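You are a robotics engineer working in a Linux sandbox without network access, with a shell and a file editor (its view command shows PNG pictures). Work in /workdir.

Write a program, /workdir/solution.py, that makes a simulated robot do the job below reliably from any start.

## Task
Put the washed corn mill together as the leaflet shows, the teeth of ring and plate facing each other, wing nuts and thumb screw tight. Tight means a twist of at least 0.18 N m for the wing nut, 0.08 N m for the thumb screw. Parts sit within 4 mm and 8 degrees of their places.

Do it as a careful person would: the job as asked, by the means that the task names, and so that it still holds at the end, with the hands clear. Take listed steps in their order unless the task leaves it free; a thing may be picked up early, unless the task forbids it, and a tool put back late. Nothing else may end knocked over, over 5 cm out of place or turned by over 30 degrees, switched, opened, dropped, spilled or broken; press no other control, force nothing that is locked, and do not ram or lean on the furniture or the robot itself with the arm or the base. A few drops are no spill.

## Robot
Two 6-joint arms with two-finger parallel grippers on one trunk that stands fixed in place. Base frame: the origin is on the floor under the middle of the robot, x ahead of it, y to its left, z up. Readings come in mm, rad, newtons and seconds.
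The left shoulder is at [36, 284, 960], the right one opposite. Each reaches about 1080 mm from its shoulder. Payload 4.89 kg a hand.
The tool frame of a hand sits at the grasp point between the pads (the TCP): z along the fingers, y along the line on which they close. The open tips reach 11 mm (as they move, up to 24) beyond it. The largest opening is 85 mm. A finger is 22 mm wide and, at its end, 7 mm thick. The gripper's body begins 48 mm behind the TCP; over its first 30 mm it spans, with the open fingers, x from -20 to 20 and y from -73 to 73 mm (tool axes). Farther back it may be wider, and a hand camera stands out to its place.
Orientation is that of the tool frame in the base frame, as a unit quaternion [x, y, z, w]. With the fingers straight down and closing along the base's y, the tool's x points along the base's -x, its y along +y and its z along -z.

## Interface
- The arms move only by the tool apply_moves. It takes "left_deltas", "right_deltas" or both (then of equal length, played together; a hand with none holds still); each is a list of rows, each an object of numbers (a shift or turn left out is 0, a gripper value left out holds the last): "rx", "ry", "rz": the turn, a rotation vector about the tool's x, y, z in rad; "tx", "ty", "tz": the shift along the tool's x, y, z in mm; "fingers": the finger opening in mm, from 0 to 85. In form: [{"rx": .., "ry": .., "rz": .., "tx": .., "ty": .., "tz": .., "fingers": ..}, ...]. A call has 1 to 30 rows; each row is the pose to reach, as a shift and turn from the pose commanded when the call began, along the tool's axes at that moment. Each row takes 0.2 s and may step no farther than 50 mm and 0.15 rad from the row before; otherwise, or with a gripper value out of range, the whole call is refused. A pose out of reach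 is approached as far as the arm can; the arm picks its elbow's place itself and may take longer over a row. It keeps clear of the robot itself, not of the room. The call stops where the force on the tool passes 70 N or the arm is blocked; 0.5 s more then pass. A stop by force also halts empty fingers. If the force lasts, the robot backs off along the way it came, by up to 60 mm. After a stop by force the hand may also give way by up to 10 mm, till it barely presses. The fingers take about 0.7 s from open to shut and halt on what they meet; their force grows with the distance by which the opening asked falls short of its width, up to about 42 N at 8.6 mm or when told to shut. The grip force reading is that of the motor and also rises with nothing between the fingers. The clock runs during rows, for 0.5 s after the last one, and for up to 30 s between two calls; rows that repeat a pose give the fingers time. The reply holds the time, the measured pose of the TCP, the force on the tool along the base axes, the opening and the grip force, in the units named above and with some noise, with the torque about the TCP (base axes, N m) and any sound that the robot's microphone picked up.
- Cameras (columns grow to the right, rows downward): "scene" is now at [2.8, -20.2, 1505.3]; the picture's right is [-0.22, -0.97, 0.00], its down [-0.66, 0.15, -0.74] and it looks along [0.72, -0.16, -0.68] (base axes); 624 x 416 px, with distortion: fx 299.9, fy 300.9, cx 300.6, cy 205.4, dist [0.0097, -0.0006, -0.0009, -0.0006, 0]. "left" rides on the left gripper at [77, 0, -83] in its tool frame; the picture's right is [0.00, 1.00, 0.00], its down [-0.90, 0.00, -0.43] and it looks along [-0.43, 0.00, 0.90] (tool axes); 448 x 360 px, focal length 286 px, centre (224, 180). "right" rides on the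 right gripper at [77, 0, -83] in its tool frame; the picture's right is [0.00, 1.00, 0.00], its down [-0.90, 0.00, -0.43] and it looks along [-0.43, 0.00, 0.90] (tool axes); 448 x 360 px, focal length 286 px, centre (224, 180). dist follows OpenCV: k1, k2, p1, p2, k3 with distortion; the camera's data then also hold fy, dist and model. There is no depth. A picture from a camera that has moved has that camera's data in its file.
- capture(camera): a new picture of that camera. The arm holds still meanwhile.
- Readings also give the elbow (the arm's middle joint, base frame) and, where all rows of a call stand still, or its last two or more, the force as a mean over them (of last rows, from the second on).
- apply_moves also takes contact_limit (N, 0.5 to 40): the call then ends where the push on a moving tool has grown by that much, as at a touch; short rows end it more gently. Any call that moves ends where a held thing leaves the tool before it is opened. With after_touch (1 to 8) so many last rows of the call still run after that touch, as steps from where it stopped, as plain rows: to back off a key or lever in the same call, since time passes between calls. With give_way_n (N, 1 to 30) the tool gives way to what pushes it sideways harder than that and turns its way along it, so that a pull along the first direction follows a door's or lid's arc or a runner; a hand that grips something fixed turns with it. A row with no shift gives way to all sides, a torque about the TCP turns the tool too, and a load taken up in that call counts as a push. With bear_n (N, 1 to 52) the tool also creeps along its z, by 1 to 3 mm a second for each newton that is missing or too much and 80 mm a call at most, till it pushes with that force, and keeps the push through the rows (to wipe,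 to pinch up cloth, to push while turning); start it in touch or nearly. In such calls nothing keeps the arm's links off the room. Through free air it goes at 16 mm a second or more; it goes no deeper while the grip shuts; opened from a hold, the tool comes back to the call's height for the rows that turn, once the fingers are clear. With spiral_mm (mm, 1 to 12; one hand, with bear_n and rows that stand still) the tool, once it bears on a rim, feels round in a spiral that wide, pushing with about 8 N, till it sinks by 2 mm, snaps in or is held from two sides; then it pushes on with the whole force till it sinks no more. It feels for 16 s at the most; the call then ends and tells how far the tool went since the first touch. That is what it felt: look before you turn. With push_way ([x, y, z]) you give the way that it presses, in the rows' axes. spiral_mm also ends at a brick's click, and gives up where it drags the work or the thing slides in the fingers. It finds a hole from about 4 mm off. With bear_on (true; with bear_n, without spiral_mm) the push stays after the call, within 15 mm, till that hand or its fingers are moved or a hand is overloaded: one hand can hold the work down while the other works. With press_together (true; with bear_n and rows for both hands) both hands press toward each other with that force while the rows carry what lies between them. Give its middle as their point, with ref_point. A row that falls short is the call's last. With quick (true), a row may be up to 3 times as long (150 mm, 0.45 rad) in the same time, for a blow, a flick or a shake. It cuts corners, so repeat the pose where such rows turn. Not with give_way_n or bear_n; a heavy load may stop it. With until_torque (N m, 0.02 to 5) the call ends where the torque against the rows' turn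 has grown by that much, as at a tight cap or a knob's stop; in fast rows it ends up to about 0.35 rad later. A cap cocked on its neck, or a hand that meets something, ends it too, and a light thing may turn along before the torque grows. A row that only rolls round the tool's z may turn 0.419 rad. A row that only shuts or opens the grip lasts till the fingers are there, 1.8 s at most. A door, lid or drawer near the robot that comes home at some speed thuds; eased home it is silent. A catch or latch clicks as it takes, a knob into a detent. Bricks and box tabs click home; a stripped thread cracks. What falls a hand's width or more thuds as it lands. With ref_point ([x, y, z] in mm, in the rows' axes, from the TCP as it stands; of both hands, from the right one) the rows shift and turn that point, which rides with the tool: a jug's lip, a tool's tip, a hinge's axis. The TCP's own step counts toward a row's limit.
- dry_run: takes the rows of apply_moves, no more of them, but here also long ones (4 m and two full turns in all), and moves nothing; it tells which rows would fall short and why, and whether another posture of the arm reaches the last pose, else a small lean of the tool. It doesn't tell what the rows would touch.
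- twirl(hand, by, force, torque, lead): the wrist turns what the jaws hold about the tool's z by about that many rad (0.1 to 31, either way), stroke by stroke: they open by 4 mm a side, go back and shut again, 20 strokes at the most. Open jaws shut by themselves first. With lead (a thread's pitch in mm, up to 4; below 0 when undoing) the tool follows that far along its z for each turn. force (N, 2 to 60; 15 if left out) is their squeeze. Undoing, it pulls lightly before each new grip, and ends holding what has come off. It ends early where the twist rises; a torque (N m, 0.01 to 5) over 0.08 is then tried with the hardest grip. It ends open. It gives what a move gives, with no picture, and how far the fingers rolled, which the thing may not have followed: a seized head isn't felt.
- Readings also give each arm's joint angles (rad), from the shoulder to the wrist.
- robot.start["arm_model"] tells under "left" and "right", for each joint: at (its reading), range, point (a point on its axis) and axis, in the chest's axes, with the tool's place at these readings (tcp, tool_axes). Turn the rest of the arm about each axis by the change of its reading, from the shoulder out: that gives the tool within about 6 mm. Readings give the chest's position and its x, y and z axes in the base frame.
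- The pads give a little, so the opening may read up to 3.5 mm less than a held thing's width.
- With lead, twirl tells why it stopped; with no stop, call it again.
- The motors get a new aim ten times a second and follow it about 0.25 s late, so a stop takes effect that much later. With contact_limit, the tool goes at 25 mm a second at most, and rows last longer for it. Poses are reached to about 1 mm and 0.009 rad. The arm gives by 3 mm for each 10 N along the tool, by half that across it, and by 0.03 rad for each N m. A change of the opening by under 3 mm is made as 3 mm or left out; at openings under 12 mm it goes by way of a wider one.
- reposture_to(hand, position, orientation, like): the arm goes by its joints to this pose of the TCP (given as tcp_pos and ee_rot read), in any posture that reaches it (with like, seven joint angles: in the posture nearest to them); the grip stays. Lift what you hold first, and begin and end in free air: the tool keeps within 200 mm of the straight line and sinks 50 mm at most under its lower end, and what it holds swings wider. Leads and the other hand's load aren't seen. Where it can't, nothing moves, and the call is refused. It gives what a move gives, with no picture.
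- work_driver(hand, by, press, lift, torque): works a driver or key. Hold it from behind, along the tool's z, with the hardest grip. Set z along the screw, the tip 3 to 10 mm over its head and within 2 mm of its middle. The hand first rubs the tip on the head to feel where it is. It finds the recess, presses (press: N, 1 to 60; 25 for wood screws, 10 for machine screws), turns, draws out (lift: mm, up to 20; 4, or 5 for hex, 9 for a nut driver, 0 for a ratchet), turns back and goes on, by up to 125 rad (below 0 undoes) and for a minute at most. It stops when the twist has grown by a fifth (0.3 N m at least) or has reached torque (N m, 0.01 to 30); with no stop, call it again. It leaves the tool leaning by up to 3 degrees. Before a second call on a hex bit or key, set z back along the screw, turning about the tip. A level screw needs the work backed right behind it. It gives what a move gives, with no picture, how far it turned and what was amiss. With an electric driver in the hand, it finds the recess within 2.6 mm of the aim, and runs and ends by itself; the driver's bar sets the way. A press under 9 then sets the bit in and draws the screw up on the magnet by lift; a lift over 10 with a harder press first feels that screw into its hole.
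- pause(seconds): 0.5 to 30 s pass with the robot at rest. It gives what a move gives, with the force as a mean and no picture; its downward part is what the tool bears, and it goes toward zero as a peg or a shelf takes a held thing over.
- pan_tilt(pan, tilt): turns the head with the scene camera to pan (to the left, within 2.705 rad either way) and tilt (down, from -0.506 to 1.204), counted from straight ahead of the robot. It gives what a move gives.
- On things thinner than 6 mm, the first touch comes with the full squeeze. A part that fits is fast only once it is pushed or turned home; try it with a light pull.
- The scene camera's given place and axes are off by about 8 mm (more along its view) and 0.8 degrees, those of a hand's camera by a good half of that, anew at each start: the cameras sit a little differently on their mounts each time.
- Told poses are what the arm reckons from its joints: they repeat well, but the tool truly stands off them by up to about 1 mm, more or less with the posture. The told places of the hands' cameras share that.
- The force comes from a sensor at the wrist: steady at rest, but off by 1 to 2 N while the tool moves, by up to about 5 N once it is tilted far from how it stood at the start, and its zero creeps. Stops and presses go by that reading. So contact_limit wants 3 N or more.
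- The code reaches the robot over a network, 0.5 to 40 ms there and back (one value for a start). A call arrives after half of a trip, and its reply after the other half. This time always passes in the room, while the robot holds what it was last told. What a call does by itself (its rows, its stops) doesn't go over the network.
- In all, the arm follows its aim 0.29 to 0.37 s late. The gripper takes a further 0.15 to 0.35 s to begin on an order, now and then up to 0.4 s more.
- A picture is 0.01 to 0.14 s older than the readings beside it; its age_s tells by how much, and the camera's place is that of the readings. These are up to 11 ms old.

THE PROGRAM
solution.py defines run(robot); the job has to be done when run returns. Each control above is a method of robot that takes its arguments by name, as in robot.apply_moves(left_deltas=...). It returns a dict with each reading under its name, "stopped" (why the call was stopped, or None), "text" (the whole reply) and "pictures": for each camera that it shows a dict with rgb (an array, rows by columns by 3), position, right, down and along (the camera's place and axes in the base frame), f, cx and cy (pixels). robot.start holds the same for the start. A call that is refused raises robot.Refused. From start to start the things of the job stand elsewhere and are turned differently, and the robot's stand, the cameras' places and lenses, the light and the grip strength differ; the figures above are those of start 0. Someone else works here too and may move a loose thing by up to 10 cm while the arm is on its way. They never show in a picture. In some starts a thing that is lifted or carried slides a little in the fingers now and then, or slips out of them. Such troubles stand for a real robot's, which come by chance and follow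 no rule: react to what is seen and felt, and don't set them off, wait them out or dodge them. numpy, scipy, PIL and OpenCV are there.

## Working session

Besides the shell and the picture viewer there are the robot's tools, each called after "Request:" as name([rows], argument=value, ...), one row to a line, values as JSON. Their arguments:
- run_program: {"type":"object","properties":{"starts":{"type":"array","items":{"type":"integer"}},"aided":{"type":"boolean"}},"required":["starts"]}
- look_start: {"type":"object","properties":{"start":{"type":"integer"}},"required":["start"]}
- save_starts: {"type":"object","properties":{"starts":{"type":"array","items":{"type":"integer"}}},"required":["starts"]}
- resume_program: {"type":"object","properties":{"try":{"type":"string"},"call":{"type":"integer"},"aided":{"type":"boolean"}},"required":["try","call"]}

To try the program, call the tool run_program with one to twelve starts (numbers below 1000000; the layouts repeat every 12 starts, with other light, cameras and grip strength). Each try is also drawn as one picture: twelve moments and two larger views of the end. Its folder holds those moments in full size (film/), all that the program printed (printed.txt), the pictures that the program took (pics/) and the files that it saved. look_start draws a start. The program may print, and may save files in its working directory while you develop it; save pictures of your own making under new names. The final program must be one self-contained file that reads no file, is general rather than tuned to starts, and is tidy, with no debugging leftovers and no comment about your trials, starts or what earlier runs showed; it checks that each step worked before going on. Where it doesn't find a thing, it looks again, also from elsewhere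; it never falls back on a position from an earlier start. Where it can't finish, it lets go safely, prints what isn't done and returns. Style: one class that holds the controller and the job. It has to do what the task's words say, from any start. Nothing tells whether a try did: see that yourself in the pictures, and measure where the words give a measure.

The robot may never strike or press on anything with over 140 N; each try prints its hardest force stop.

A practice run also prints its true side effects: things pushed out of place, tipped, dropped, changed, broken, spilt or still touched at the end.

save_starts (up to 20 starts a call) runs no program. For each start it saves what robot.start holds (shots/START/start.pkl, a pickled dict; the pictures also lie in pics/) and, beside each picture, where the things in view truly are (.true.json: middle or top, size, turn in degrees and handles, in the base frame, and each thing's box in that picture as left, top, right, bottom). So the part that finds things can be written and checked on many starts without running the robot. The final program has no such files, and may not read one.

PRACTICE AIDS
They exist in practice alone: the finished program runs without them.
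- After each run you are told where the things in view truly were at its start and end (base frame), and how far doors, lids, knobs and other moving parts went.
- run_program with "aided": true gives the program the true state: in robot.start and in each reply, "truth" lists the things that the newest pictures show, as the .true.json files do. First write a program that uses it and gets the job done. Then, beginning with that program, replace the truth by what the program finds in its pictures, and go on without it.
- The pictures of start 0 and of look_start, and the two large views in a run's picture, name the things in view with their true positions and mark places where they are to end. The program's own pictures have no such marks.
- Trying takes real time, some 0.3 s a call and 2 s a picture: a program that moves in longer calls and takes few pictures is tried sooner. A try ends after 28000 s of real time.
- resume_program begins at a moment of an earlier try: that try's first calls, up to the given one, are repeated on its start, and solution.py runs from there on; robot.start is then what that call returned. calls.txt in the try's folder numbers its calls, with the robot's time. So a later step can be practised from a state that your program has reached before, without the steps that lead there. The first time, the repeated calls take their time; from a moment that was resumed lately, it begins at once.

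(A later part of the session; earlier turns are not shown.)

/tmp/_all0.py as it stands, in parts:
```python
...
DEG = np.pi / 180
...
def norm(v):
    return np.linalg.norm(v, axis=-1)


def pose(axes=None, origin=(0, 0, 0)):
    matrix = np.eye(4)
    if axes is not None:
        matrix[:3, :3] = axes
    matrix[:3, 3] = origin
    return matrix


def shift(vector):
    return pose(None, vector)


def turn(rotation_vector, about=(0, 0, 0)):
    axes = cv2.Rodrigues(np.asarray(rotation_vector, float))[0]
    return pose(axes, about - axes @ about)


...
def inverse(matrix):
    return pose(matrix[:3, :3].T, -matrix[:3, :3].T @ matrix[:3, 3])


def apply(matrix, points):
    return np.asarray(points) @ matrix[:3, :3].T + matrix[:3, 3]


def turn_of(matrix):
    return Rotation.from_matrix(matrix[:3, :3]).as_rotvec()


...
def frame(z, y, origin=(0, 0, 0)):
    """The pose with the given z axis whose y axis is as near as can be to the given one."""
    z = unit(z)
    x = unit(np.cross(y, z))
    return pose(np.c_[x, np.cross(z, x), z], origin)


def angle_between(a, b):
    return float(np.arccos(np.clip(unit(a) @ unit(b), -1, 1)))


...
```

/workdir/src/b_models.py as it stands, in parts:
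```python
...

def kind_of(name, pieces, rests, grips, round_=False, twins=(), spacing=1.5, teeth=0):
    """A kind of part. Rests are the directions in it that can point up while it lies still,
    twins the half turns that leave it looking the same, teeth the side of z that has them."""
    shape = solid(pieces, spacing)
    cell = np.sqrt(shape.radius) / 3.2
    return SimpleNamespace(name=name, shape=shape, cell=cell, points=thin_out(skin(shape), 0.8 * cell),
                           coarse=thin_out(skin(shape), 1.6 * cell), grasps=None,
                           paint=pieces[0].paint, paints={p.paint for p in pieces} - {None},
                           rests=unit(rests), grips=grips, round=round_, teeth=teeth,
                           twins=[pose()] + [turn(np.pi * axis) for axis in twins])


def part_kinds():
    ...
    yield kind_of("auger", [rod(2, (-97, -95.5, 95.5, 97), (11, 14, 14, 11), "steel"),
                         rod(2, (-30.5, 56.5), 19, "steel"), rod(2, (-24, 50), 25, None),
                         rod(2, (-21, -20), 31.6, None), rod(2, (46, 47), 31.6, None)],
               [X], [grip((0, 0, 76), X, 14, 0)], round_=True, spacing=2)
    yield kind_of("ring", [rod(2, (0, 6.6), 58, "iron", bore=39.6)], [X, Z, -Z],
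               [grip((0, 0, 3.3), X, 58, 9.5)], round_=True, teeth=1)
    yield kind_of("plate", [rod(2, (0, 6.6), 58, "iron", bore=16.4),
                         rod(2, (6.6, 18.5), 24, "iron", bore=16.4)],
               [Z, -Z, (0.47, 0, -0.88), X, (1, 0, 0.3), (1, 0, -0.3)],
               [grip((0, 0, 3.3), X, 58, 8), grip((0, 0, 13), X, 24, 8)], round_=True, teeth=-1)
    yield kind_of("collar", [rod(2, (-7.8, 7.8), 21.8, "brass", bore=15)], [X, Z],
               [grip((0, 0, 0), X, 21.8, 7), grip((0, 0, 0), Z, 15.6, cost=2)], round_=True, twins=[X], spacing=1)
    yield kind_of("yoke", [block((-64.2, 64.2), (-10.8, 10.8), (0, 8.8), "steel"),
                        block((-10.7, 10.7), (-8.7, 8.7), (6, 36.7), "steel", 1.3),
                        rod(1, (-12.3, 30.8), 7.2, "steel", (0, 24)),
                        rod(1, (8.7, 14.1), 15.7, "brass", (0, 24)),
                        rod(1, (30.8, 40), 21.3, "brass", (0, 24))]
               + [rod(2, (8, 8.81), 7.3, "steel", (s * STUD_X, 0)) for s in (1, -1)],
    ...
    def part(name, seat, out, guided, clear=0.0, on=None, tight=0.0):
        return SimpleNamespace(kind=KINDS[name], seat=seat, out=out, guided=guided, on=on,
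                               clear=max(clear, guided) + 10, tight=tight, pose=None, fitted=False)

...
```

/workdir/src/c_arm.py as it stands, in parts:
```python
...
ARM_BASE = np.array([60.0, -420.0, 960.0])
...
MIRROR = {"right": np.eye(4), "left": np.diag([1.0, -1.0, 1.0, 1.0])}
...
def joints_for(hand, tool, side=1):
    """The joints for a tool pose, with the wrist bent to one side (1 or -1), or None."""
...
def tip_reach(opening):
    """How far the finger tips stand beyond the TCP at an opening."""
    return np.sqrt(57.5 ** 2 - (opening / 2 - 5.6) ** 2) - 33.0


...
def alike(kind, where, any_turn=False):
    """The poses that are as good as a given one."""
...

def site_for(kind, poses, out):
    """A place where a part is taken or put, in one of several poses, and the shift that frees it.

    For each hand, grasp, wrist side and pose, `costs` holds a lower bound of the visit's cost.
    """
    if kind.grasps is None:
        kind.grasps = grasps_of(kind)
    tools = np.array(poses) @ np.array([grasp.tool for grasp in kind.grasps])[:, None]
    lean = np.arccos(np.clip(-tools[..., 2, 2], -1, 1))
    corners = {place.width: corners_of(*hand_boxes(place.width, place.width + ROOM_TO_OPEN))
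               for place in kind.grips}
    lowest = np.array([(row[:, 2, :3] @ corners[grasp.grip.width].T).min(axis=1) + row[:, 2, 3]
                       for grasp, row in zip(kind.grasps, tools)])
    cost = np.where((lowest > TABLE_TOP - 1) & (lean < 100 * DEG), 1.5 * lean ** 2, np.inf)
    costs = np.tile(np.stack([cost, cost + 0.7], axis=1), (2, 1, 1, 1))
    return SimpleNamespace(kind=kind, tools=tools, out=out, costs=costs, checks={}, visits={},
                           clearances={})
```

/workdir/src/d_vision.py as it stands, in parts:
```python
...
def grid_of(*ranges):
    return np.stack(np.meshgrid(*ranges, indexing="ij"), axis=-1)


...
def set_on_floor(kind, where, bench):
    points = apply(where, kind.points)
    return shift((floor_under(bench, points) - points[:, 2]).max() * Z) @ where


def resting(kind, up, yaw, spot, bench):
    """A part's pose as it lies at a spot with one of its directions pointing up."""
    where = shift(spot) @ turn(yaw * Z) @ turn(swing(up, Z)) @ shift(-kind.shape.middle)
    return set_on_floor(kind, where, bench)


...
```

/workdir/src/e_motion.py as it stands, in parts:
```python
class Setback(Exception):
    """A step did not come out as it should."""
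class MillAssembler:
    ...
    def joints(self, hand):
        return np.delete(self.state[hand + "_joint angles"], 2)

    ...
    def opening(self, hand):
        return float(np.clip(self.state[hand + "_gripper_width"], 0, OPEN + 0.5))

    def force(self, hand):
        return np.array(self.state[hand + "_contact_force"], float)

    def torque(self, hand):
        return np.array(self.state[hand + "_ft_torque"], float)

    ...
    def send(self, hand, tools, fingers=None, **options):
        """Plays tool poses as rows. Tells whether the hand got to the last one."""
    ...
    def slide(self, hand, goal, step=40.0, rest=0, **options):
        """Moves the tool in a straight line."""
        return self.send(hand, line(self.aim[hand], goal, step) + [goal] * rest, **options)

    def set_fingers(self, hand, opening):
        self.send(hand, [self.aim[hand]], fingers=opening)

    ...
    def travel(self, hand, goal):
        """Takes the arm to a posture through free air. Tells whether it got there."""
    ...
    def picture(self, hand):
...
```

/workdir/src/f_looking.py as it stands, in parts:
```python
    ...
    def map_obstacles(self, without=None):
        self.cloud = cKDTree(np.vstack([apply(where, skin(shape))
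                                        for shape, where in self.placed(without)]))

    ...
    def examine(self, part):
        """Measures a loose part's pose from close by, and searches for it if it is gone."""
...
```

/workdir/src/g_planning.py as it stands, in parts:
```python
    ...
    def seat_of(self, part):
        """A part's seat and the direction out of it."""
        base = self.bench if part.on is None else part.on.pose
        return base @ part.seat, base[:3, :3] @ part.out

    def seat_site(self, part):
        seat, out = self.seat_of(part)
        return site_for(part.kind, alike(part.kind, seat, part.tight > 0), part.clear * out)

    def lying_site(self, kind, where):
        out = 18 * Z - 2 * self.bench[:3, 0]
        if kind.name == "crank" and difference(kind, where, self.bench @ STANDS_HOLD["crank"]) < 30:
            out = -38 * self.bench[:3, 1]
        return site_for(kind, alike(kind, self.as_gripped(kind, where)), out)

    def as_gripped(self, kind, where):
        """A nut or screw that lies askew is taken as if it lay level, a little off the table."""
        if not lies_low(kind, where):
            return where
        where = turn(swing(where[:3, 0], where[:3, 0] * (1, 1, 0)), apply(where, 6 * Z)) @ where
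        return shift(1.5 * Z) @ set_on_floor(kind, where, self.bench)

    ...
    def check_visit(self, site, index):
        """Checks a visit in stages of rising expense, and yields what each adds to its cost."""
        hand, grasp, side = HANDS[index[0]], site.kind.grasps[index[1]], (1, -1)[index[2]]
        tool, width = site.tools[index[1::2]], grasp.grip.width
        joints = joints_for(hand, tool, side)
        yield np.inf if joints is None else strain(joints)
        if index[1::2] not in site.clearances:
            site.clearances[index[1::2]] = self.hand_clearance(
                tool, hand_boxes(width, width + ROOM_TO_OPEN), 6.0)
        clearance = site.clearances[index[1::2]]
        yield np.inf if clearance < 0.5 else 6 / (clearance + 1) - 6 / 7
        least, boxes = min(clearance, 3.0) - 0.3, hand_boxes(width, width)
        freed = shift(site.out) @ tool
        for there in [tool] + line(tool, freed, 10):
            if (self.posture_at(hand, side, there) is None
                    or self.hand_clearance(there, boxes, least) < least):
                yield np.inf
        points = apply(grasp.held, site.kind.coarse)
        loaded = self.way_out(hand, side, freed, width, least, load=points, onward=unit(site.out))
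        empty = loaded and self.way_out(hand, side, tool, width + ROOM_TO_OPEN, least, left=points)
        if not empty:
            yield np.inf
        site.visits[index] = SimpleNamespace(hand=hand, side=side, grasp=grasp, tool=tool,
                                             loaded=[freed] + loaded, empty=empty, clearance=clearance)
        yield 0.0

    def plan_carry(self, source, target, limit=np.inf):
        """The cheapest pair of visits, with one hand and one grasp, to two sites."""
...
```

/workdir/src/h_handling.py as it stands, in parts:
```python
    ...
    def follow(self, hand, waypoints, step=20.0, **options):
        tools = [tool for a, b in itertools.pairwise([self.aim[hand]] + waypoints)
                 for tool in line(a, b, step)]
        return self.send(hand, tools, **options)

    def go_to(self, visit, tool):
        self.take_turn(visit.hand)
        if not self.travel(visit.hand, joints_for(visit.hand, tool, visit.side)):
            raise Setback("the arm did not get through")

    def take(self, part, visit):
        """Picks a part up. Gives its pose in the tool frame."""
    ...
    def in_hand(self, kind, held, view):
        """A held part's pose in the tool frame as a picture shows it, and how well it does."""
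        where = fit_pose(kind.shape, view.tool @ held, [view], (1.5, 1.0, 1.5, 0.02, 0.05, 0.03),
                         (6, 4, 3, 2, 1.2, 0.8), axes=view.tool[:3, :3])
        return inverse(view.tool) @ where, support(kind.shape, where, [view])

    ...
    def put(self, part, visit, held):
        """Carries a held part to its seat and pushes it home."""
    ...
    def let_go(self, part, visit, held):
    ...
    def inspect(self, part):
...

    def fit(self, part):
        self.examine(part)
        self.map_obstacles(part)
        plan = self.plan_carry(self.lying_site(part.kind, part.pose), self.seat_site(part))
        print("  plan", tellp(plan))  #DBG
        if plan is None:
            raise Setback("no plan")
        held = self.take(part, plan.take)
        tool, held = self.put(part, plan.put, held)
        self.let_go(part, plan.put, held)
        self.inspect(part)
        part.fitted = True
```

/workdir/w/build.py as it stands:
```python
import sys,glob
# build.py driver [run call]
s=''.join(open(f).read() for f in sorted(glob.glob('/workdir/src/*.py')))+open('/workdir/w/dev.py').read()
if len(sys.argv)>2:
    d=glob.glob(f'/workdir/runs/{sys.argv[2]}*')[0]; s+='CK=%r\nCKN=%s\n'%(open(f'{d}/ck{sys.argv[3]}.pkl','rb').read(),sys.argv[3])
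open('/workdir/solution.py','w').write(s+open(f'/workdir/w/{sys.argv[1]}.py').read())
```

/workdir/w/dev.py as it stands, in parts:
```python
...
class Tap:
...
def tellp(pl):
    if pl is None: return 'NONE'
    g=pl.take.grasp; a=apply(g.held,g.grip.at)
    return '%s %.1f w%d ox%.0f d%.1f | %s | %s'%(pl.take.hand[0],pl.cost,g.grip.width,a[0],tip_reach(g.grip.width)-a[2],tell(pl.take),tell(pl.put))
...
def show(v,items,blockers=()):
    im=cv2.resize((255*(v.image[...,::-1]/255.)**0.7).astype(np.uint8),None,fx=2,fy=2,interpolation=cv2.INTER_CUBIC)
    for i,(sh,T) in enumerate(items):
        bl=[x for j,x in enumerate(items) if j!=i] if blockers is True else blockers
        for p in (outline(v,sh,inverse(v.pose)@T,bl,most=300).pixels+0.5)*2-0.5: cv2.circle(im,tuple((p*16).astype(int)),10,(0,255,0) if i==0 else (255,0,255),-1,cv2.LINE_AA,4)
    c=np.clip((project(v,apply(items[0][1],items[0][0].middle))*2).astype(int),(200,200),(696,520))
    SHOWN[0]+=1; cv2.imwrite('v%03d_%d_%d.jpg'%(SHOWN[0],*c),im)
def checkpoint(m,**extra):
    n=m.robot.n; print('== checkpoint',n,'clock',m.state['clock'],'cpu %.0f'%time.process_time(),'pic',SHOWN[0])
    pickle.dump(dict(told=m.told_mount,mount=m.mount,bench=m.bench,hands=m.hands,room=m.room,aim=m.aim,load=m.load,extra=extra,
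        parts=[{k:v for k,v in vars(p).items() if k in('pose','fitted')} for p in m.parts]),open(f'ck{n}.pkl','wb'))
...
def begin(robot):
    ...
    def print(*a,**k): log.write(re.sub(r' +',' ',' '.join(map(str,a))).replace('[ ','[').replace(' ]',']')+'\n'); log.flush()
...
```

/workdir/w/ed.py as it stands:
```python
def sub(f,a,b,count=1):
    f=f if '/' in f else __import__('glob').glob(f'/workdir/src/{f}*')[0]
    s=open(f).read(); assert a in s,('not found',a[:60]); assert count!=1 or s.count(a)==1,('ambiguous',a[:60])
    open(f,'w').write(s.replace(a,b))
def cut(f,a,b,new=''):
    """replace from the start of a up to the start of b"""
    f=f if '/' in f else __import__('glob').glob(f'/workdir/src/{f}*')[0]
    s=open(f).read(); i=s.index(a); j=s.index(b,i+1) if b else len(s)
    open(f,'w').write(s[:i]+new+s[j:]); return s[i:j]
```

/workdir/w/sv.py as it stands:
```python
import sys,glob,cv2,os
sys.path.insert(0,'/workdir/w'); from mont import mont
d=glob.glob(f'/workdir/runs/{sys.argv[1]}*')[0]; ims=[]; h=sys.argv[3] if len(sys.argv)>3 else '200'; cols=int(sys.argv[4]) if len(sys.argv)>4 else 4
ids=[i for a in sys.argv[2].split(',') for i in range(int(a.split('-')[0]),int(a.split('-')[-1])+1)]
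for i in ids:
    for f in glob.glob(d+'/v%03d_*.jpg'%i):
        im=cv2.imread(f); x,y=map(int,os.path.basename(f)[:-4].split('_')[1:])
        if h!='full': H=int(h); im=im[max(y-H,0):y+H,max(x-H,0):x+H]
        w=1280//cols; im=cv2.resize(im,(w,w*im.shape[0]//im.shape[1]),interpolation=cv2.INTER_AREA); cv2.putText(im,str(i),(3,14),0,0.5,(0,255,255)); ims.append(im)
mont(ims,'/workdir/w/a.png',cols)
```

```bash
cd /workdir && rm -f .gitignore; cat runs/014_start4/log.txt; grep -v '^found' runs/014_start6/log.txt
```

```text
left [0.64 0.65 0.62 0.65 0.61] [678.46 565.46 739.79 -0. 0. 0.79] [-0.1 -1.42 -2.76 -0.32 -0.38 0.29]
right [0.52 0.59 0.57] [678.86 565.42 740.05 -0. 0. 0.78] [-4.31 -1.8 2.04 0.24 -0.2 0.24]
found cup [0. 0.54 0.54 0.23] at [-120.5 150.5 18.8] up [0. -0. 1.] err [-0.7 -0.1 1.8]
found lid [0. 0.48 0.47 0.42] at [-84.7 -199.6 18.3] up [-0.01 0.02 1.] err [-0.1 0.3 1.3]
found crank [0.37] at [45.7 -328.1 89.8] up [0. 0.02 1.] err [-0.1 0.4 -0.1]
found hopper [0. 0.58 0.08 0.56 0.65] at [62.3 -167.4 37.4] up [-0. 0.01 1.] err [0.2 -0.1 -0.5]
found ring [0.49] at [-206.8 21.8 37.8] up [0. 1. 0.] err [0. -0.2 0.9]
found yoke [0. 0.12 0.64 0.24 0.65] at [63. 160.6 19.7] up [0.01 -0. 1.] err [-0.9 -0.4 1.7]
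found auger [0. 0.08 0.39 0.35 0.39] at [-234.6 228. 19.4] up [1. -0.04 0.05] err [0.8 -2.9 -4.6]
found plate [0. 0.6 0.13 0.63] at [-190.2 -133.6 18.9] up [0.05 -0.05 1.] err [-0.5 0.5 -0.]
found spacer [0. 0.69 0. 0.69] at [-116.9 -381.2 13.9] up [1. -0.02 0.02] err [0.3 0. 1.]
found wing nut [0. 0.23 0.24 0.68 0.58 0.24] at [-125.8 -80.8 8.3] up [0. 1. -0.04] err [-0.2 0.4 1.3]
found wing nut [0. 0.23 0.24 0.58 0.24 0.] at [-217.9 -74.7 16.7] up [0. 1. 0.03] err [-0.6 -0.3 1.7]
found thumb screw [0. 0.47 0.32 0. 0. 0.] at [-231.3 -395.4 6.4] up [0. 0.98 -0.2] err [0.4 0.1 0.5]
found collar [0. 0.6 0. 0.6 0. 0.] at [-120.2 66. 12.8] up [1. 0.03 0.02] err [-0.8 0.2 1.9]
== checkpoint 44 clock 83.9 cpu 25 pic 0
examined auger 2 0.4 at [-236.1 229.9 19.] up [1. -0.04 0.01] err [-1.7 -2.6 -5.]
 plan l 2.1 w14 ox0 d11.0 | lean15 az37 s1 c6.0 | lean0 az134 s1 c3.0
 pre-grasp 0.54 [2.57 0.55 -0.06] [-0.02 -0.01 -0.19]
 at grasp [-0.07 -0.65 -0.25 0. 0. 0.] [0.3 -1.2 0.5]
 closed 14 13.6 36.2 [0.9 -1.4 0.3]
 lifted 13.6 [0.2 -0.9 -3.2] [0.26 0.14 -0.05]
 in hand 0.7 [-1.1 -0.12 0.95] [-0. -0.55 -0.44] drift [0.13 -1.17 0.59] at [0.6 113.7 149.2] up [0.98 0.22 -0.02] err [1.9 -1.6 -0.7]
 in hand 0.66 [-0.12 -0.19 0.4] [0. 0.23 0.12] drift [-0.16 -0.97 0.46] at [-0.7 38.7 150.4] up [0.98 0.22 0.] err [2. -1.7 -1.6]
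 before [-62.89 63.11 0.17] [0.3 -0.3 -3.1] plan diff [0.57 -0.68 -2.5 -0. 0.01 0.01]
[62] apply_moves stopped in row 15 (left hand): the force on the tool changed by as much as was asked; the commanded pose now lies on the row's line, as far along as the tool got
 pushed [-40.59 41.71 0.47] [2.1 -1.1 -2.4]
 inspect 0.37 [0.7 58.04 -0.61] [-0.44 -0.44 -0.23] at [0.7 4.5 149.2] up [0.97 0.22 -0.01] err [-3.8 4.2 0.2]
== checkpoint 69 clock 148.6 cpu 27 pic 7
examined ring 2 0.48 at [-206.8 21.7 36.8] up [1. -0. -0.] err [0.1 -0.3 -0.2]
 plan l 5.5 w58 ox10 d7.0 | lean10 az135 s1 c6.0 | lean10 az134 s1 c0.7
 pre-grasp 0.73 [-0.12 0.2 0.04] [-0.08 -0.09 -0.25]
 at grasp [0.09 0.14 -0.06 -0. 0. 0.] [0.3 -0.8 0.2]
 closed 58 57.5 35.6 [0.9 -1. -0.2]
 lifted 57.5 [0.4 -1.1 -1.9] [0.13 0.04 -0.03]
 in hand 0.56 [0.54 -0.23 0.21] [0.06 0.54 0.09] drift [0.15 -0.26 0.52] at [-0. 56. 149.2] up [1. -0. -0.01] err [-0.7 0. -0.8]
 in hand 0.46 [-0.01 -0. 0.03] [0.01 0.06 0.14] drift [0.22 -0.13 0.2] at [-0.3 18.5 150.2] up [1. -0. 0.] err [-0.5 0.3 -0.8]
 before [-7.33 8.02 -0.] [0.3 -0.7 -1.3] plan diff [-0.05 0.23 -0.49 0. -0.01 -0.]
[87] apply_moves stopped in row 6 (left hand): the force on the tool changed by as much as was asked; the commanded pose now lies on the row's line, as far along as the tool got
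 pushed [-0.53 0.42 0.2] [-0.9 0.1 -0.9]
 inspect 0.56 [-0.59 0.24 0.37] [0.07 0.07 0.16] at [-0.6 3.5 150.2] up [1. -0.01 0.] err [-0.1 -0.5 1.2]
== checkpoint 94 clock 197.2 cpu 31 pic 14
examined plate 2 0.57 at [-190.1 -133.6 18.8] up [0.05 -0.06 1.] err [-0.4 0.6 -0.1]
 plan NONE
Traceback (most recent call last):
 File "solution.py", line 1749, in run
 if not p.fitted: m.fit(p); checkpoint(m)
 ~~~~~^^^
 File "solution.py", line 1671, in fit
 raise Setback("no plan")
<run_path>.Setback: no plan

right [0.64 0.59 0.6 0.63 0.63] [879.6 -30.38 740.32 -0. 0. 0.] [-3.01 -1.47 -1.56 0.05 0.31 -0.05]
left [0.52 0.53 0.57 0.53] [879.44 -30.45 740.22 -0. 0. -0.] [2.94 -2.88 1.11 0.3 -0.03 0.13]
== checkpoint 45 clock 94.7 cpu 26 pic 0
examined auger 2 0.42 at [-55.9 319.1 16.1] up [1. -0.01 -0.02] err [-3.8 0.8 0.3]
 plan l 2.0 w14 ox0 d11.0 | lean1 az-2 s1 c4.1 | lean15 az179 s1 c3.0
 pre-grasp 0.66 [-0.3 0.02 0.04] [-0. -0.06 0.04]
 at grasp [-0.07 -0.19 -0.1 0. -0. 0.] [0. -0.3 -0.2]
 closed 14 13.7 21.1 [0. -0.2 0.]
 lifted 13.7 [0.1 -0.3 -2.8] [0.04 -0.14 -0.03]
 in hand 0.66 [0.43 0.14 0.4] [0.05 -1.14 0.29] drift [-0. -1.04 0.12] at [-0.4 114.7 149.2] up [0.97 0.24 0.03] err [-0.7 -3.7 0.5]
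 in hand 0.64 [-0.02 0.01 0.16] [0.04 -0.1 0.03] drift [-0.69 -0.73 -0.25] at [-0.5 39.2 149.3] up [0.97 0.24 0.01] err [-0.9 -3.3 0.5]
 before [-0.01 89.1 0.35] [0.1 -0.9 -1.7] plan diff [-0.13 0.7 1.35 -0.01 0.02 -0.01]
[66] apply_moves stopped in row 7 (left hand): the force on the tool changed by as much as was asked; the commanded pose now lies on the row's line, as far along as the tool got
 pushed [0.19 -0.7 0.55] [0. 0. -1.8]
 inspect 0.61 [0.38 0.24 -0.93] [-0.08 0. 0.06] at [0.4 -53.3 148.9] up [0.97 0.24 -0.] err [-0.2 -2.7 0.1]
== checkpoint 73 clock 178.1 cpu 28 pic 7
examined ring 2 0.41 at [-206.7 21.6 36.8] up [1. -0.01 -0.] err [-0.2 0.6 0.1]
 plan l 3.7 w58 ox10 d11.0 | lean0 az90 s1 c6.0 | lean15 az179 s1 c1.8
 pre-grasp 0.54 [-0.18 -0.01 -0.24] [-0.16 -0. -0.33]
 at grasp [-0.16 1.01 0.24 -0. -0. 0.] [0.1 -0.5 0.3]
 closed 58 57.7 21.1 [2. -0.3 2.3]
 lifted 57.7 [0.2 -0.2 -1.2] [0.04 0.02 -0.01]
 in hand 0.51 [0.05 0.52 -0.15] [-0.18 1.07 -0.01] drift [-0.3 -0.48 0.02] at [-0.6 56.9 149.5] up [0.97 0.24 -0.02] err [0. 0.5 -1.2]
 in hand 0.33 [0.43 0.27 0.15] [-0.08 1.7 -0.23] drift [0.01 -0.38 0.27] at [-0.7 18.1 149.2] up [0.97 0.24 -0.03] err [-0.1 0.6 -1.6]
 before [-0.63 11.81 0.1] [0.4 -0.9 -0.2] plan diff [0.27 -0.52 -1.06 -0. -0.05 0.01]
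[92] apply_moves stopped in row 6 (left hand): the force on the tool changed by as much as was asked; the commanded pose now lies on the row's line, as far along as the tool got
 pushed [0.47 0.31 -1.] [0.1 0. -2.4]
 inspect 0.64 [0.18 0.35 -1.03] [-1.15 0. -0.2] at [0.2 3.7 148.7] up [0.97 0.24 -0.02] err [-0.3 0.2 -0.1]
== checkpoint 100 clock 236.1 cpu 30 pic 14
examined plate 2 0.49 at [0.8 119.9 8.8] up [0.01 -0. 1.] err [-0.5 -0.5 0.]
 plan l 4.5 w24 ox-8 d7.0 | lean50 az90 s1 c6.0 | lean40 az89 s1 c4.7
 pre-grasp 0.39 [0.02 0.39 -0.65] [-0.01 -0.01 0.1]
 at grasp [0.49 0.16 0.26 0. -0. -0.] [-2.1 1.7 2.]
 closed 24 25.5 20.4 [-2. 0.5 3.2]
 lifted 25.5 [-2.1 1. 0.2] [0.09 -0.14 0.23]
 in hand 0.47 [-0.28 -0.16 1.7] [-0.06 1.44 -0.52] drift [-0.06 -0.71 0.29] at [-0.9 60.4 149.6] up [0. 1. 0.02] err [-0.3 -1. -0.2]
 before [0.37 40.39 0.] [-2. 0.9 0.2] plan diff [1.16 0.38 -0.97 0.01 -0.02 0.]
[119] apply_moves stopped in row 18 (left hand): the force on the tool changed by as much as was asked; the commanded pose now lies on the row's line, as far along as the tool got
 pushed [0.07 -0.91 -1.] [-1.9 2.4 -0.9]
 inspect 0.62 [0.09 -0.27 -1.19] [-0.93 0. 0.36] at [0. 16.5 148.5] up [-0. 1. -0.02] err [-0.5 0. 0.7]
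== checkpoint 128 clock 308.3 cpu 32 pic 20
examined collar 2 0.68 at [-129.9 119.9 10.5] up [1. 0. 0.03] err [-1.2 -0.3 -0.2]
 plan l 3.0 w21 ox-7 d7.0 | lean1 az22 s1 c3.9 | lean15 az179 s1 c3.9
 pre-grasp 0.55 [0.69 0.25 -0.22] [0.01 -0.04 1.1]
 at grasp [0.31 0.11 0.35 -0. -0. 0.] [-0.1 -0.2 0.5]
 closed 21.8 20.7 21.1 [-0.1 -0.1 0.7]
 lifted 20.7 [-0.3 0. -0.5] [0.01 -0.01 -0.03]
 in hand 0.65 [-0.79 0.06 1.1] [0. -2.39 0.34] drift [0.04 -0.52 0.26] at [0.4 60.2 149.] up [0.96 0.26 -0.05] err [0. -1.3 -0.7]
 before [-0.65 21.21 0.22] [0.5 -1. 0.8] plan diff [-0.17 0.13 -1.41 0. 0.04 -0.01]
[147] apply_moves stopped in row 10 (left hand): the force on the tool changed by as much as was asked; the commanded pose now lies on the row's line, as far along as the tool got
 pushed [0.05 -1.09 -1.38] [0.2 -0.3 -2.2]
 inspect 0.7 [-0.18 -0.39 -1.02] [-2.69 0.01 -1.49] at [-0.2 33.4 148.8] up [0.97 0.26 -0.05] err [-0.6 -0. 1.]
== checkpoint 154 clock 362.8 cpu 33 pic 26
examined yoke 2 0.56 at [-34.8 203.8 17.3] up [0. -0.01 1.] err [-1. -0.6 -0.5]
 plan l 1.3 w21 ox-2 d11.0 | lean10 az-96 s1 c6.0 | lean10 az89 s1 c6.0
 pre-grasp 0.64 [0.34 -0.18 -0.4] [-0.04 0.07 0.06]
 at grasp [0.14 0.65 -0.38 0. 0. -0.] [0.5 -0.4 0.]
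 closed 21.4 21.8 21.1 [0.6 -0.6 -0.1]
 lifted 21.8 [0.6 -0.5 -2.5] [0.11 0.06 0.]
 in hand 0.57 [0.03 0.65 -0.03] [0.2 1.02 0.1] drift [-0.13 -0.85 -0.49] at [0. 71.2 174.4] up [-0.01 0.02 1.] err [-0.3 -0.2 -0.4]
 before [0.65 -0.12 24.99] [-0.4 0.1 -0.8] plan diff [0.04 -0.26 0.25 -0. -0.02 -0.]
[170] apply_moves stopped in row 12 (left hand): the force on the tool changed by as much as was asked; the commanded pose now lies on the row's line, as far along as the tool got
 pushed [-0.15 0.28 0.79] [-1.3 0.1 1.6]
 inspect 0.64 [-0.64 -0.58 0.42] [0.88 -0.06 0.02] at [-0.7 71.6 144.4] up [0. 0.02 1.] err [-0. 0.1 0.6]
== checkpoint 177 clock 405.9 cpu 36 pic 32
```

```bash
cd /workdir && python w/sv.py 014_start6 4,5,12,18,24,30,31,32 full 4
```

```text
(no output)
```

View /workdir/w/a.png

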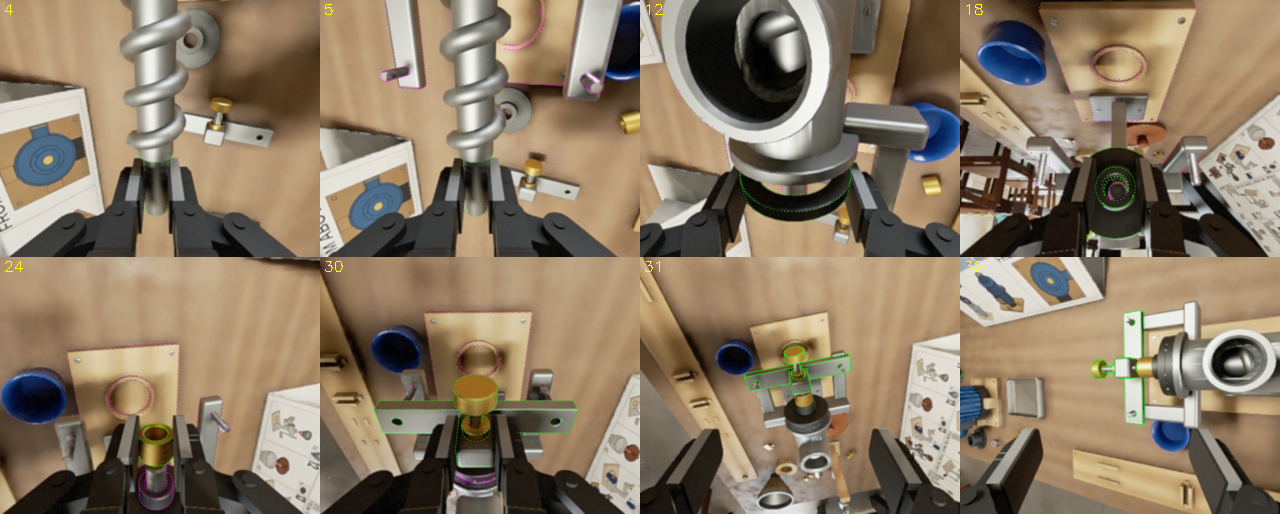

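```bash
cd /workdir && python - <<'E'
import sys; sys.path.insert(0,'w')
from ed import *
sub('c_','def site_for(kind, poses, out):','def site_for(kind, poses, out, most_lean=100 * DEG):')
sub('c_','(lean < 100 * DEG)','(lean < most_lean)')
sub('c_','kind=kind, tools=tools, out=out, costs=costs, checks={}, visits={},\n                           clearances={})','kind=kind, poses=poses, tools=tools, out=out, costs=costs, checks={},\n                           visits={}, clearances={})')
sub('g_','part.tight > 0), part.clear * out)','part.tight > 0), part.clear * out,\n                        (52 if part.tight else 100) * DEG)')
sub('g_','grasp=grasp, tool=tool,\n','grasp=grasp, tool=tool, pose=site.poses[index[3]],\n')
sub('g_','def lying_site(self, kind, where):','def lying_site(self, kind, where, any_yaw=False):')
sub('g_','''        return site_for(kind, alike(kind, self.as_gripped(kind, where)), out)
''','''        poses = alike(kind, self.as_gripped(kind, where))
        if any_yaw and not (kind.round and abs(where[2, 2]) > 0.99):
            middle = apply(where, kind.shape.middle)
            poses = [turn(yaw * Z, middle) @ there for there in poses[:24:12 if kind.round else 1]
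                     for yaw in np.arange(18) * 20 * DEG]
        return site_for(kind, poses, out)
''')
open('src/g_planning.py','a').write('''
    def free_spots(self, kind, count=3):
        """Places on the bare table that the hands reach well and that lie far from everything."""
        spots = apply(self.bench, grid_of(np.arange(-150, 11, 10), np.arange(-440, 311, 10), [0]).reshape(-1, 3))
        kept_free = [self.cloud.data] + [self.sweep_of(part) for part in self.parts
                                         if part.kind.name == "crank"]
        points = np.vstack(kept_free)
        near, near_tall = (cKDTree(points[points[:, 2] > self.bench[2, 3] + height, :2]).query(spots[:, :2])[0]
                           for height in (0, 25))
        far = np.max([norm(spots - apply(MIRROR[hand], ARM_BASE)) for hand in self.hands], axis=0)
        worth = np.where(near > kind.shape.radius + 8,
                         np.minimum(near, 70) + np.minimum(near_tall, 130) - 0.25 * far, -np.inf)
        chosen = []
        while len(chosen) < count and np.isfinite(worth.max()):
            chosen.append(spots[worth.argmax()])
            worth[norm(spots - chosen[-1]) < 130] = -np.inf
        return chosen

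    def sweep_of(self, part):
        """Points that a part passes on its way into its seat."""
        seat, out = self.seat_of(part)
        return np.vstack([apply(seat, part.kind.coarse) + gap * out for gap in np.linspace(0, part.clear, 4)])

    def plan_stopover(self, part, source, target):
        """A carry to a free spot of the table, from where the part can go on to the target."""
        kind, spots = part.kind, self.free_spots(part.kind)
        ups = [twin[:3, :3].T @ part.pose[2, :3] for twin in kind.twins]

        def tipping(up):
            return min(abs(np.arccos(up[2]) - np.arccos(np.clip(now[2], -1, 1))) if kind.round
                       else angle_between(up, now) for now in ups)

        for spot, up in itertools.product(spots, kind.rests[:kind.handy]):
            t=time.process_time()  #DBG
            anyhow = self.lying_site(kind, resting(kind, up, 0, spot, self.bench), any_yaw=True)
            onward = self.plan_carry(anyhow, target)
            plan = onward and self.plan_carry(source, self.lying_site(kind, onward.take.pose))
            if onward and not plan and tipping(up) > 0.5:
                plan = self.plan_carry(source, anyhow)
            print("  stopover", apply(inverse(self.bench), spot).round(), up, "onward", tellp(onward), "first", tellp(plan), round(time.process_time()-t))  #DBG
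            if plan:
                return plan
        for up, spot in itertools.product(sorted(kind.rests, key=lambda up: tipping(up) < 0.5), spots):
            plan = self.plan_carry(source, self.lying_site(kind, resting(kind, up, 0, spot, self.bench), True))
            if plan:
                return plan
        return None
''')
sub('b_','spacing=1.5, teeth=0):','spacing=1.5, teeth=0, handy=1):')
sub('b_','round=round_, teeth=teeth,','round=round_, teeth=teeth, handy=handy,')
sub('b_','''while it lies still,
    twins the''','''while it lies still; the
    first `handy` ones are those to lay it down in. Twins are the''')
sub('b_',"[Z, -Z, (0.47, 0, -0.88), X, (1, 0, 0.3), (1, 0, -0.3)]","[Z, X, (0.47, 0, -0.88), -Z, (1, 0, 0.3), (1, 0, -0.3)]")
sub('b_',"round_=True, teeth=-1)","round_=True, teeth=-1, handy=2)")
cut('h_','    def fit(self',None,'''    def lay_down(self, part, visit, held):
        """Carries a held part to a place on the table and sets it down."""
        hand = visit.hand
        self.go_to(visit, visit.loaded[-1])
        self.follow(hand, visit.loaded[-2::-1])
        held, shown = self.in_hand(part.kind, held, self.picture(hand))
        tool = set_on_floor(part.kind, visit.tool @ held, self.bench) @ inverse(held)
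        self.follow(hand, [shift(4 * Z) @ tool], step=8)
        self.follow(hand, [shift(-3 * Z) @ tool], step=1, contact_limit=4)
        print("  laid", round(shown, 2), (self.tool(hand) - tool)[:3, 3], self.force(hand))  #DBG
        self.let_go(part, visit, held)

    def fetch(self, part):
        for _ in range(4):
            self.examine(part)
            self.map_obstacles(part)
            source, target = self.lying_site(part.kind, part.pose), self.seat_site(part)
            plan = self.plan_carry(source, target)
            print("  plan", tellp(plan))  #DBG
            if plan:
                return plan.put, self.take(part, plan.take)
            plan = self.plan_stopover(part, source, target)
            if plan is None:
                break
            self.lay_down(part, plan.put, self.take(part, plan.take))
        raise Setback(f"there is no way to take hold of the {part.kind.name}")

    def fit(self, part):
        visit, held = self.fetch(part)
        tool, held = self.put(part, visit, held)
        self.let_go(part, visit, held)
        self.inspect(part)
        part.fitted = True
''')
E
cat > w/t5.py <<'E'

def run(robot):
    m=begin(robot)
    try:
        a,b=m.parts[5:7]
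        if a.pose[0,3]<b.pose[0,3]: a.pose,b.pose=b.pose,a.pose
        visit,held=m.fetch(b); checkpoint(m,visit=visit,held=held)
        tool,held=m.put(b,visit,held); checkpoint(m,visit=visit,held=held,tool=tool)
    except Exception: print(traceback.format_exc())
E
python w/build.py t5 014_start6 177 && python -c "import solution" && tail -3 runs/014_start6/calls.txt | cut -c1-200
```

```text
175 402.4 s capture
176 405.9 s apply_moves
177 405.9 s capture
```

Request:
resume_program(try="014_start6", call=177, aided=true)

```text
start 6: the program ran to its end; ended at 499 s after 38 calls; force stops 0; side effects: cm nut1 is still touched; picture: runs/015_start6/film.png
truly, at the start (base frame, mm): feed auger middle [828.0, 288.0, 756.0], turned 178.0 degrees; grinding ring middle [673.0, -9.0, 777.0], turned -90.0 degrees; grinding plate middle [881.0, 90.0, 749.0], turned -90.0 degrees; brass collar middle [751.0, 90.0, 751.0], turned 23.0 degrees; yoke middle [846.0, 174.0, 758.0], turned 84.0 degrees; nylon spacer middle [863.0, -343.0, 753.0], turned -106.0 degrees; crank middle [925.0, -359.0, 830.0], turned -90.0 degrees; hopper middle [753.0, -394.0, 778.0], turned -2.0 degrees; wooden hopper lid middle [925.0, -211.0, 757.0], turned 25.0 degrees; small enamel cup middle [780.0, 13.0, 757.0], turned -81.0 degrees; wing nut middle [981.0, -355.0, 747.0], turned 63.0 degrees; thumb screw middle [772.0, -253.0, 746.0], turned -61.0 degrees
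truly, at the end (base frame, mm): feed auger middle [880.0, -81.0, 889.0], turned -90.0 degrees; grinding ring middle [880.0, -27.0, 889.0], turned -90.0 degrees; grinding plate middle [880.0, -14.0, 888.0], turned -90.0 degrees; brass collar middle [880.0, 3.0, 888.0], turned -90.0 degrees; yoke middle [879.0, 41.0, 884.0], turned -90.0 degrees; nylon spacer middle [863.0, -343.0, 753.0], turned -106.0 degrees; crank middle [925.0, -359.0, 830.0], turned -90.0 degrees; hopper middle [753.0, -394.0, 778.0], turned -2.0 degrees; wooden hopper lid middle [925.0, -211.0, 757.0], turned 25.0 degrees; small enamel cup middle [780.0, 13.0, 757.0], turned -81.0 degrees; wing nut middle [828.0, 28.0, 892.0], turned 113.0 degrees; thumb screw middle [772.0, -253.0, 746.0], turned -61.0 degrees
```

```bash
cd /workdir; cat runs/015*/log.txt; tail -2 runs/015*/calls.txt | cut -c1-150
```

```text
examined wing nut 2 0.63 at [-32.7 -396. 8.2] up [0. 1. 0.01] err [-0. 0.6 1.4]
 plan NONE
 stopover [-100. 210. 0.] [0. 1. 0.] onward l 5.2 w34 ox-8 d7.0 | lean59 az-150 s1 c2.9 | lean29 az179 s1 c5.5 first r 3.6 w34 ox5 d4.5 | lean9 az-47 s1 c3.6 | lean10 az-149 s1 c3.5 1
 pre-grasp 0.69 [-0.27 0.13 0.01] [0.01 0.01 0.14]
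 at grasp [0.18 -0.34 -0.43 0. -0. 0.] [-0.2 -0.9 0.7]
 closed 34 34.0 21.1 [0. -0.4 0.4]
 lifted 34.0 [0.3 -0.7 -0.1] [0.12 0.04 -0.01]
[195] apply_moves stopped in row 7 (right hand): the force on the tool changed by as much as was asked; the commanded pose now lies on the row's line, as far along as the tool got
 laid 0.7 [-0.56 -0.17 -0.48] [0.2 -0.5 0.8]
examined wing nut 2 0.51 at [-102.6 211.5 7.2] up [0.28 0.96 0.01] err [-0.8 0.2 0.4]
 plan l 5.2 w34 ox-8 d7.0 | lean59 az-149 s1 c3.0 | lean29 az179 s1 c5.5
 pre-grasp 0.52 [-0.13 0.15 -0.19] [-0.01 -0.01 0.03]
 at grasp [0.04 0.78 0.02 0. -0. 0.] [2.2 -2.9 0.9]
 closed 34 33.3 21.2 [2.1 -2.9 1.3]
 lifted 33.3 [1.9 -2.9 0.2] [0.17 0.13 0.48]
== checkpoint 210 clock 489.1 cpu 6 pic 6
 in hand 0.64 [-0.87 0.78 1.49] [0.36 -1.64 -0.18] drift [-0.02 -0.44 -0.35] at [-51.7 59.5 166.2] up [-0.01 -0.02 1.] err [0.9 0.2 -0.6]
 before [0.16 0.2 16.31] [0.6 -2.1 1.6] plan diff [-0.2 -0.69 -1.03 -0. 0.02 0.]
[215] apply_moves stopped in row 6 (left hand): the force on the tool changed by as much as was asked; the commanded pose now lies on the row's line, as far along as the tool got
 pushed [-2.34 3.7 6.11] [-8.3 7.8 3.1]
== checkpoint 215 clock 499.3 cpu 6 pic 7
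214 497.6 s apply_moves
215 499.3 s apply_moves
```

```bash
cd /workdir && cat > w/t6.py <<'E'

def run(robot):
    m=begin(robot); e=m.extra; h=e['visit'].hand; tool=e['tool']; held=e['held']; b=m.parts[6]; seat=m.seat_of(b)[0]
    def rep(t): print(t,(m.tool(h)@held-seat)[:3,3],turn_of(m.tool(h)@inverse(tool))/DEG,m.force(h),m.torque(h),m.opening(h),[(x['centre'],x['yaw'],x['size']) for x in m.robot.truth or [] if x['name']=='wing nut' and x['centre'][2]>800])
    def pic():
        v=m.picture(h); show(v,[(b.kind.shape,v.tool@held)])
    try:
        pic(); rep('start')
        m.set_fingers(h,44); pic(); rep('open')
        m.send(h,[m.aim[h]]*5); pic(); rep('wait')
    except Exception: print(traceback.format_exc())
E
python w/build.py t6 015 215
```

```text
(no output)
```

Request:
resume_program(try="015_start6", call=215, aided=true)

```text
start 6: the program ran to its end; ended at 504 s after 5 calls; force stops 0; side effects: none; picture: runs/016_start6/film.png
truly, at the start (base frame, mm): feed auger middle [828.0, 288.0, 756.0], turned 178.0 degrees; grinding ring middle [673.0, -9.0, 777.0], turned -90.0 degrees; grinding plate middle [881.0, 90.0, 749.0], turned -90.0 degrees; brass collar middle [751.0, 90.0, 751.0], turned 23.0 degrees; yoke middle [846.0, 174.0, 758.0], turned 84.0 degrees; nylon spacer middle [863.0, -343.0, 753.0], turned -106.0 degrees; crank middle [925.0, -359.0, 830.0], turned -90.0 degrees; hopper middle [753.0, -394.0, 778.0], turned -2.0 degrees; wooden hopper lid middle [925.0, -211.0, 757.0], turned 25.0 degrees; small enamel cup middle [780.0, 13.0, 757.0], turned -81.0 degrees; wing nut middle [981.0, -355.0, 747.0], turned 63.0 degrees; thumb screw middle [772.0, -253.0, 746.0], turned -61.0 degrees
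truly, at the end (base frame, mm): feed auger middle [880.0, -81.0, 889.0], turned -90.0 degrees; grinding ring middle [880.0, -27.0, 889.0], turned -90.0 degrees; grinding plate middle [880.0, -14.0, 888.0], turned -90.0 degrees; brass collar middle [880.0, 3.0, 888.0], turned -90.0 degrees; yoke middle [879.0, 41.0, 884.0], turned -90.0 degrees; nylon spacer middle [863.0, -343.0, 753.0], turned -106.0 degrees; crank middle [925.0, -359.0, 830.0], turned -90.0 degrees; hopper middle [753.0, -394.0, 778.0], turned -2.0 degrees; wooden hopper lid middle [925.0, -211.0, 757.0], turned 25.0 degrees; small enamel cup middle [780.0, 13.0, 757.0], turned -81.0 degrees; wing nut middle [828.0, 28.0, 892.0], turned 113.0 degrees; thumb screw middle [772.0, -253.0, 746.0], turned -61.0 degrees
```

```bash
cd /workdir; cat runs/016*/log.txt; cp runs/015*/v007* runs/016*/; python w/sv.py 016 7,1,3 200 3
```

```text
start [-2.25 3.29 5.71] [0.07 0.18 -0.39] [-8.3 7.8 3.1] [0.27 0.3 -0.17] 24.4 [([828.0, 28.0, 892.0], 113.0, [34.0, 15.0, 21.0])]
open [-3.11 4.16 5.67] [0.08 0.32 -0.86] [0.9 -2.1 1.8] [0.29 0.21 0.18] 44.0 [([828.0, 28.0, 892.0], 113.0, [34.0, 15.0, 21.0])]
wait [-3.11 4.16 5.67] [0.08 0.32 -0.86] [1. -2. 1.6] [0.25 0.21 0.17] 44.0 [([828.0, 28.0, 892.0], 113.0, [34.0, 15.0, 21.0])]
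```

View /workdir/w/a.png

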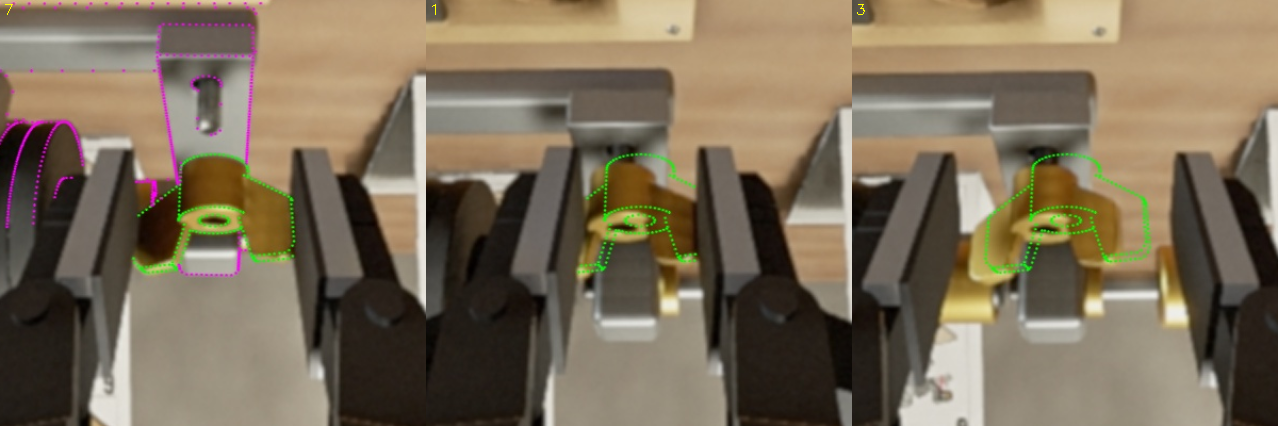

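```bash
cd /workdir && cat > w/t6.py <<'E'

def run(robot):
    m=begin(robot); e=m.extra; visit=e['visit']; h=visit.hand; held=e['held']; b=m.parts[6]; seat=m.seat_of(b)[0]
    def tr(): return [(x['centre'],x['yaw']) for x in m.robot.truth or [] if x['name']=='wing nut' and x['centre'][2]>800]
    def rep(t): print(t,(m.tool(h)-seat)[:3,3],'j6 %.2f'%m.joints(h)[5],m.force(h),m.torque(h),m.opening(h),tr())
    def pic():
        v=m.picture(h); show(v,[(b.kind.shape,b.pose)])
    try:
        m.let_go(b,visit,held); b.pose=shift(7*Z)@seat@turn(Z*113*DEG); m.map_obstacles()
        ty=b.pose[:3,0]; tip=seat[:3,3]+(7+9)*Z
        opts=[frame(-Z,s*ty,tip+tip_reach(34)*Z) for s in(1,-1)]
        print([joints_for(h,T) for T in opts]); T=max(opts,key=lambda T:-joints_for(h,T)[5])
        print(m.travel(h,joints_for(h,shift(60*Z)@T))); pic(); m.slide(h,T,10); pic(); rep('down')
        checkpoint(m,T=T,visit=visit,held=held)
        for k in range(6):
            m.set_fingers(h,0); rep('closed'); A=m.aim[h]
            for q in range(2):
                ok=m.send(h,[m.aim[h]@turn(Z*np.pi/2*(i+1)/8) for i in range(8)],bear_n=4,until_torque=0.25); rep('turned'); 
                if not ok: break
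            if k==0: print(m.state['text'])
            m.set_fingers(h,44); pic(); rep('open')
            if not ok: break
            T=pose(T[:3,:3],(*T[:2,3],m.tool(h)[2,3])); m.send(h,[T@turn(Z*np.pi*(1-(i+1)/24)) for i in range(24)])
    except Exception: print(traceback.format_exc())
E
python w/build.py t6 015 215
```

```text
(no output)
```

Request:
resume_program(try="015_start6", call=215, aided=true)

```text
start 6: the program ran to its end; ended at 516 s after 10 calls; force stops 0; side effects: none; picture: runs/017_start6/film.png
truly, at the start (base frame, mm): feed auger middle [828.0, 288.0, 756.0], turned 178.0 degrees; grinding ring middle [673.0, -9.0, 777.0], turned -90.0 degrees; grinding plate middle [881.0, 90.0, 749.0], turned -90.0 degrees; brass collar middle [751.0, 90.0, 751.0], turned 23.0 degrees; yoke middle [846.0, 174.0, 758.0], turned 84.0 degrees; nylon spacer middle [863.0, -343.0, 753.0], turned -106.0 degrees; crank middle [925.0, -359.0, 830.0], turned -90.0 degrees; hopper middle [753.0, -394.0, 778.0], turned -2.0 degrees; wooden hopper lid middle [925.0, -211.0, 757.0], turned 25.0 degrees; small enamel cup middle [780.0, 13.0, 757.0], turned -81.0 degrees; wing nut middle [981.0, -355.0, 747.0], turned 63.0 degrees; thumb screw middle [772.0, -253.0, 746.0], turned -61.0 degrees
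truly, at the end (base frame, mm): feed auger middle [880.0, -81.0, 889.0], turned -90.0 degrees; grinding ring middle [880.0, -27.0, 889.0], turned -90.0 degrees; grinding plate middle [880.0, -14.0, 888.0], turned -90.0 degrees; brass collar middle [880.0, 3.0, 888.0], turned -90.0 degrees; yoke middle [879.0, 41.0, 884.0], turned -90.0 degrees; nylon spacer middle [863.0, -343.0, 753.0], turned -106.0 degrees; crank middle [925.0, -359.0, 830.0], turned -90.0 degrees; hopper middle [753.0, -394.0, 778.0], turned -2.0 degrees; wooden hopper lid middle [925.0, -211.0, 757.0], turned 25.0 degrees; small enamel cup middle [780.0, 13.0, 757.0], turned -81.0 degrees; wing nut middle [828.0, 28.0, 891.0], turned 77.0 degrees; thumb screw middle [772.0, -253.0, 746.0], turned -61.0 degrees; leaflet middle [1119.0, 360.0, 873.0], turned -90.0 degrees
```

```bash
cd /workdir; grep -v '^right\|^chest\|^head' runs/017*/log.txt
```

```text
[array([0.32, 1.01, 0.64, 1.65, 1.57, 0.72]), array([0.32, 1.01, 0.64, 1.65, 1.57, -2.43])]
True
down [1.31 -1.46 40.17] j6 -2.42 [0.1 -0.6 0.8] [0.1 -0.02 -0.01] 44.0 [([828.0, 28.0, 892.0], 113.0)]
== checkpoint 221 clock 510.8 cpu 2 pic 2
closed [1.11 -0.56 40.17] j6 -2.42 [-1.5 3.2 0.8] [0.13 -0.02 0.] 34.0 [([828.0, 28.0, 892.0], 113.0)]
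[223] apply_moves left hand out of reach, approached as far as the arm can: row 4 (row 4: joint 6 at its end (1 is at the shoulder); short by 0.0 mm and 0.14 rad)
turned [1.11 -0.86 40.07] j6 -3.06 [-1.4 4.9 4.3] [0.07 0.1 0.01] 34.0 [([828.0, 28.0, 891.0], 77.0)]
clock: 514.1
left_tcp_pos: [828.5, 27.4, 914.5]
left_ee_rot: [0.993, -0.118, 0.001, -0.001]
left_contact_force: [-1.4, 4.9, 4.3]
left_ft_torque: [0.07, 0.1, 0.01]
left_gripper_width: 34.0
left_gripper_force: 20.6
left_joint angles: [0.318, 1.016, 0.0, 0.627, 1.644, 1.573, -3.061]
left_elbow: [401.2, 301.0, 1184.0]
left hand out of reach, approached as far as the arm can: row 4 (row 4: joint 6 at its end (1 is at the shoulder); short by 0.0 mm and 0.14 rad)
left joints allow a turn about the tool's z of: [0.0, -6.109]
open [1.01 -0.76 40.07] j6 -3.06 [0.3 -0.2 0.2] [0.05 0.05 -0.02] 44.0 [([828.0, 28.0, 891.0], 77.0)]
```

```bash
cd /workdir && sed -i 's/key=lambda T:-joints_for(h,T)\[5\]/key=lambda T:joints_for(h,T)[5]/' w/t6.py && python w/build.py t6 015 215
```

```text
(no output)
```

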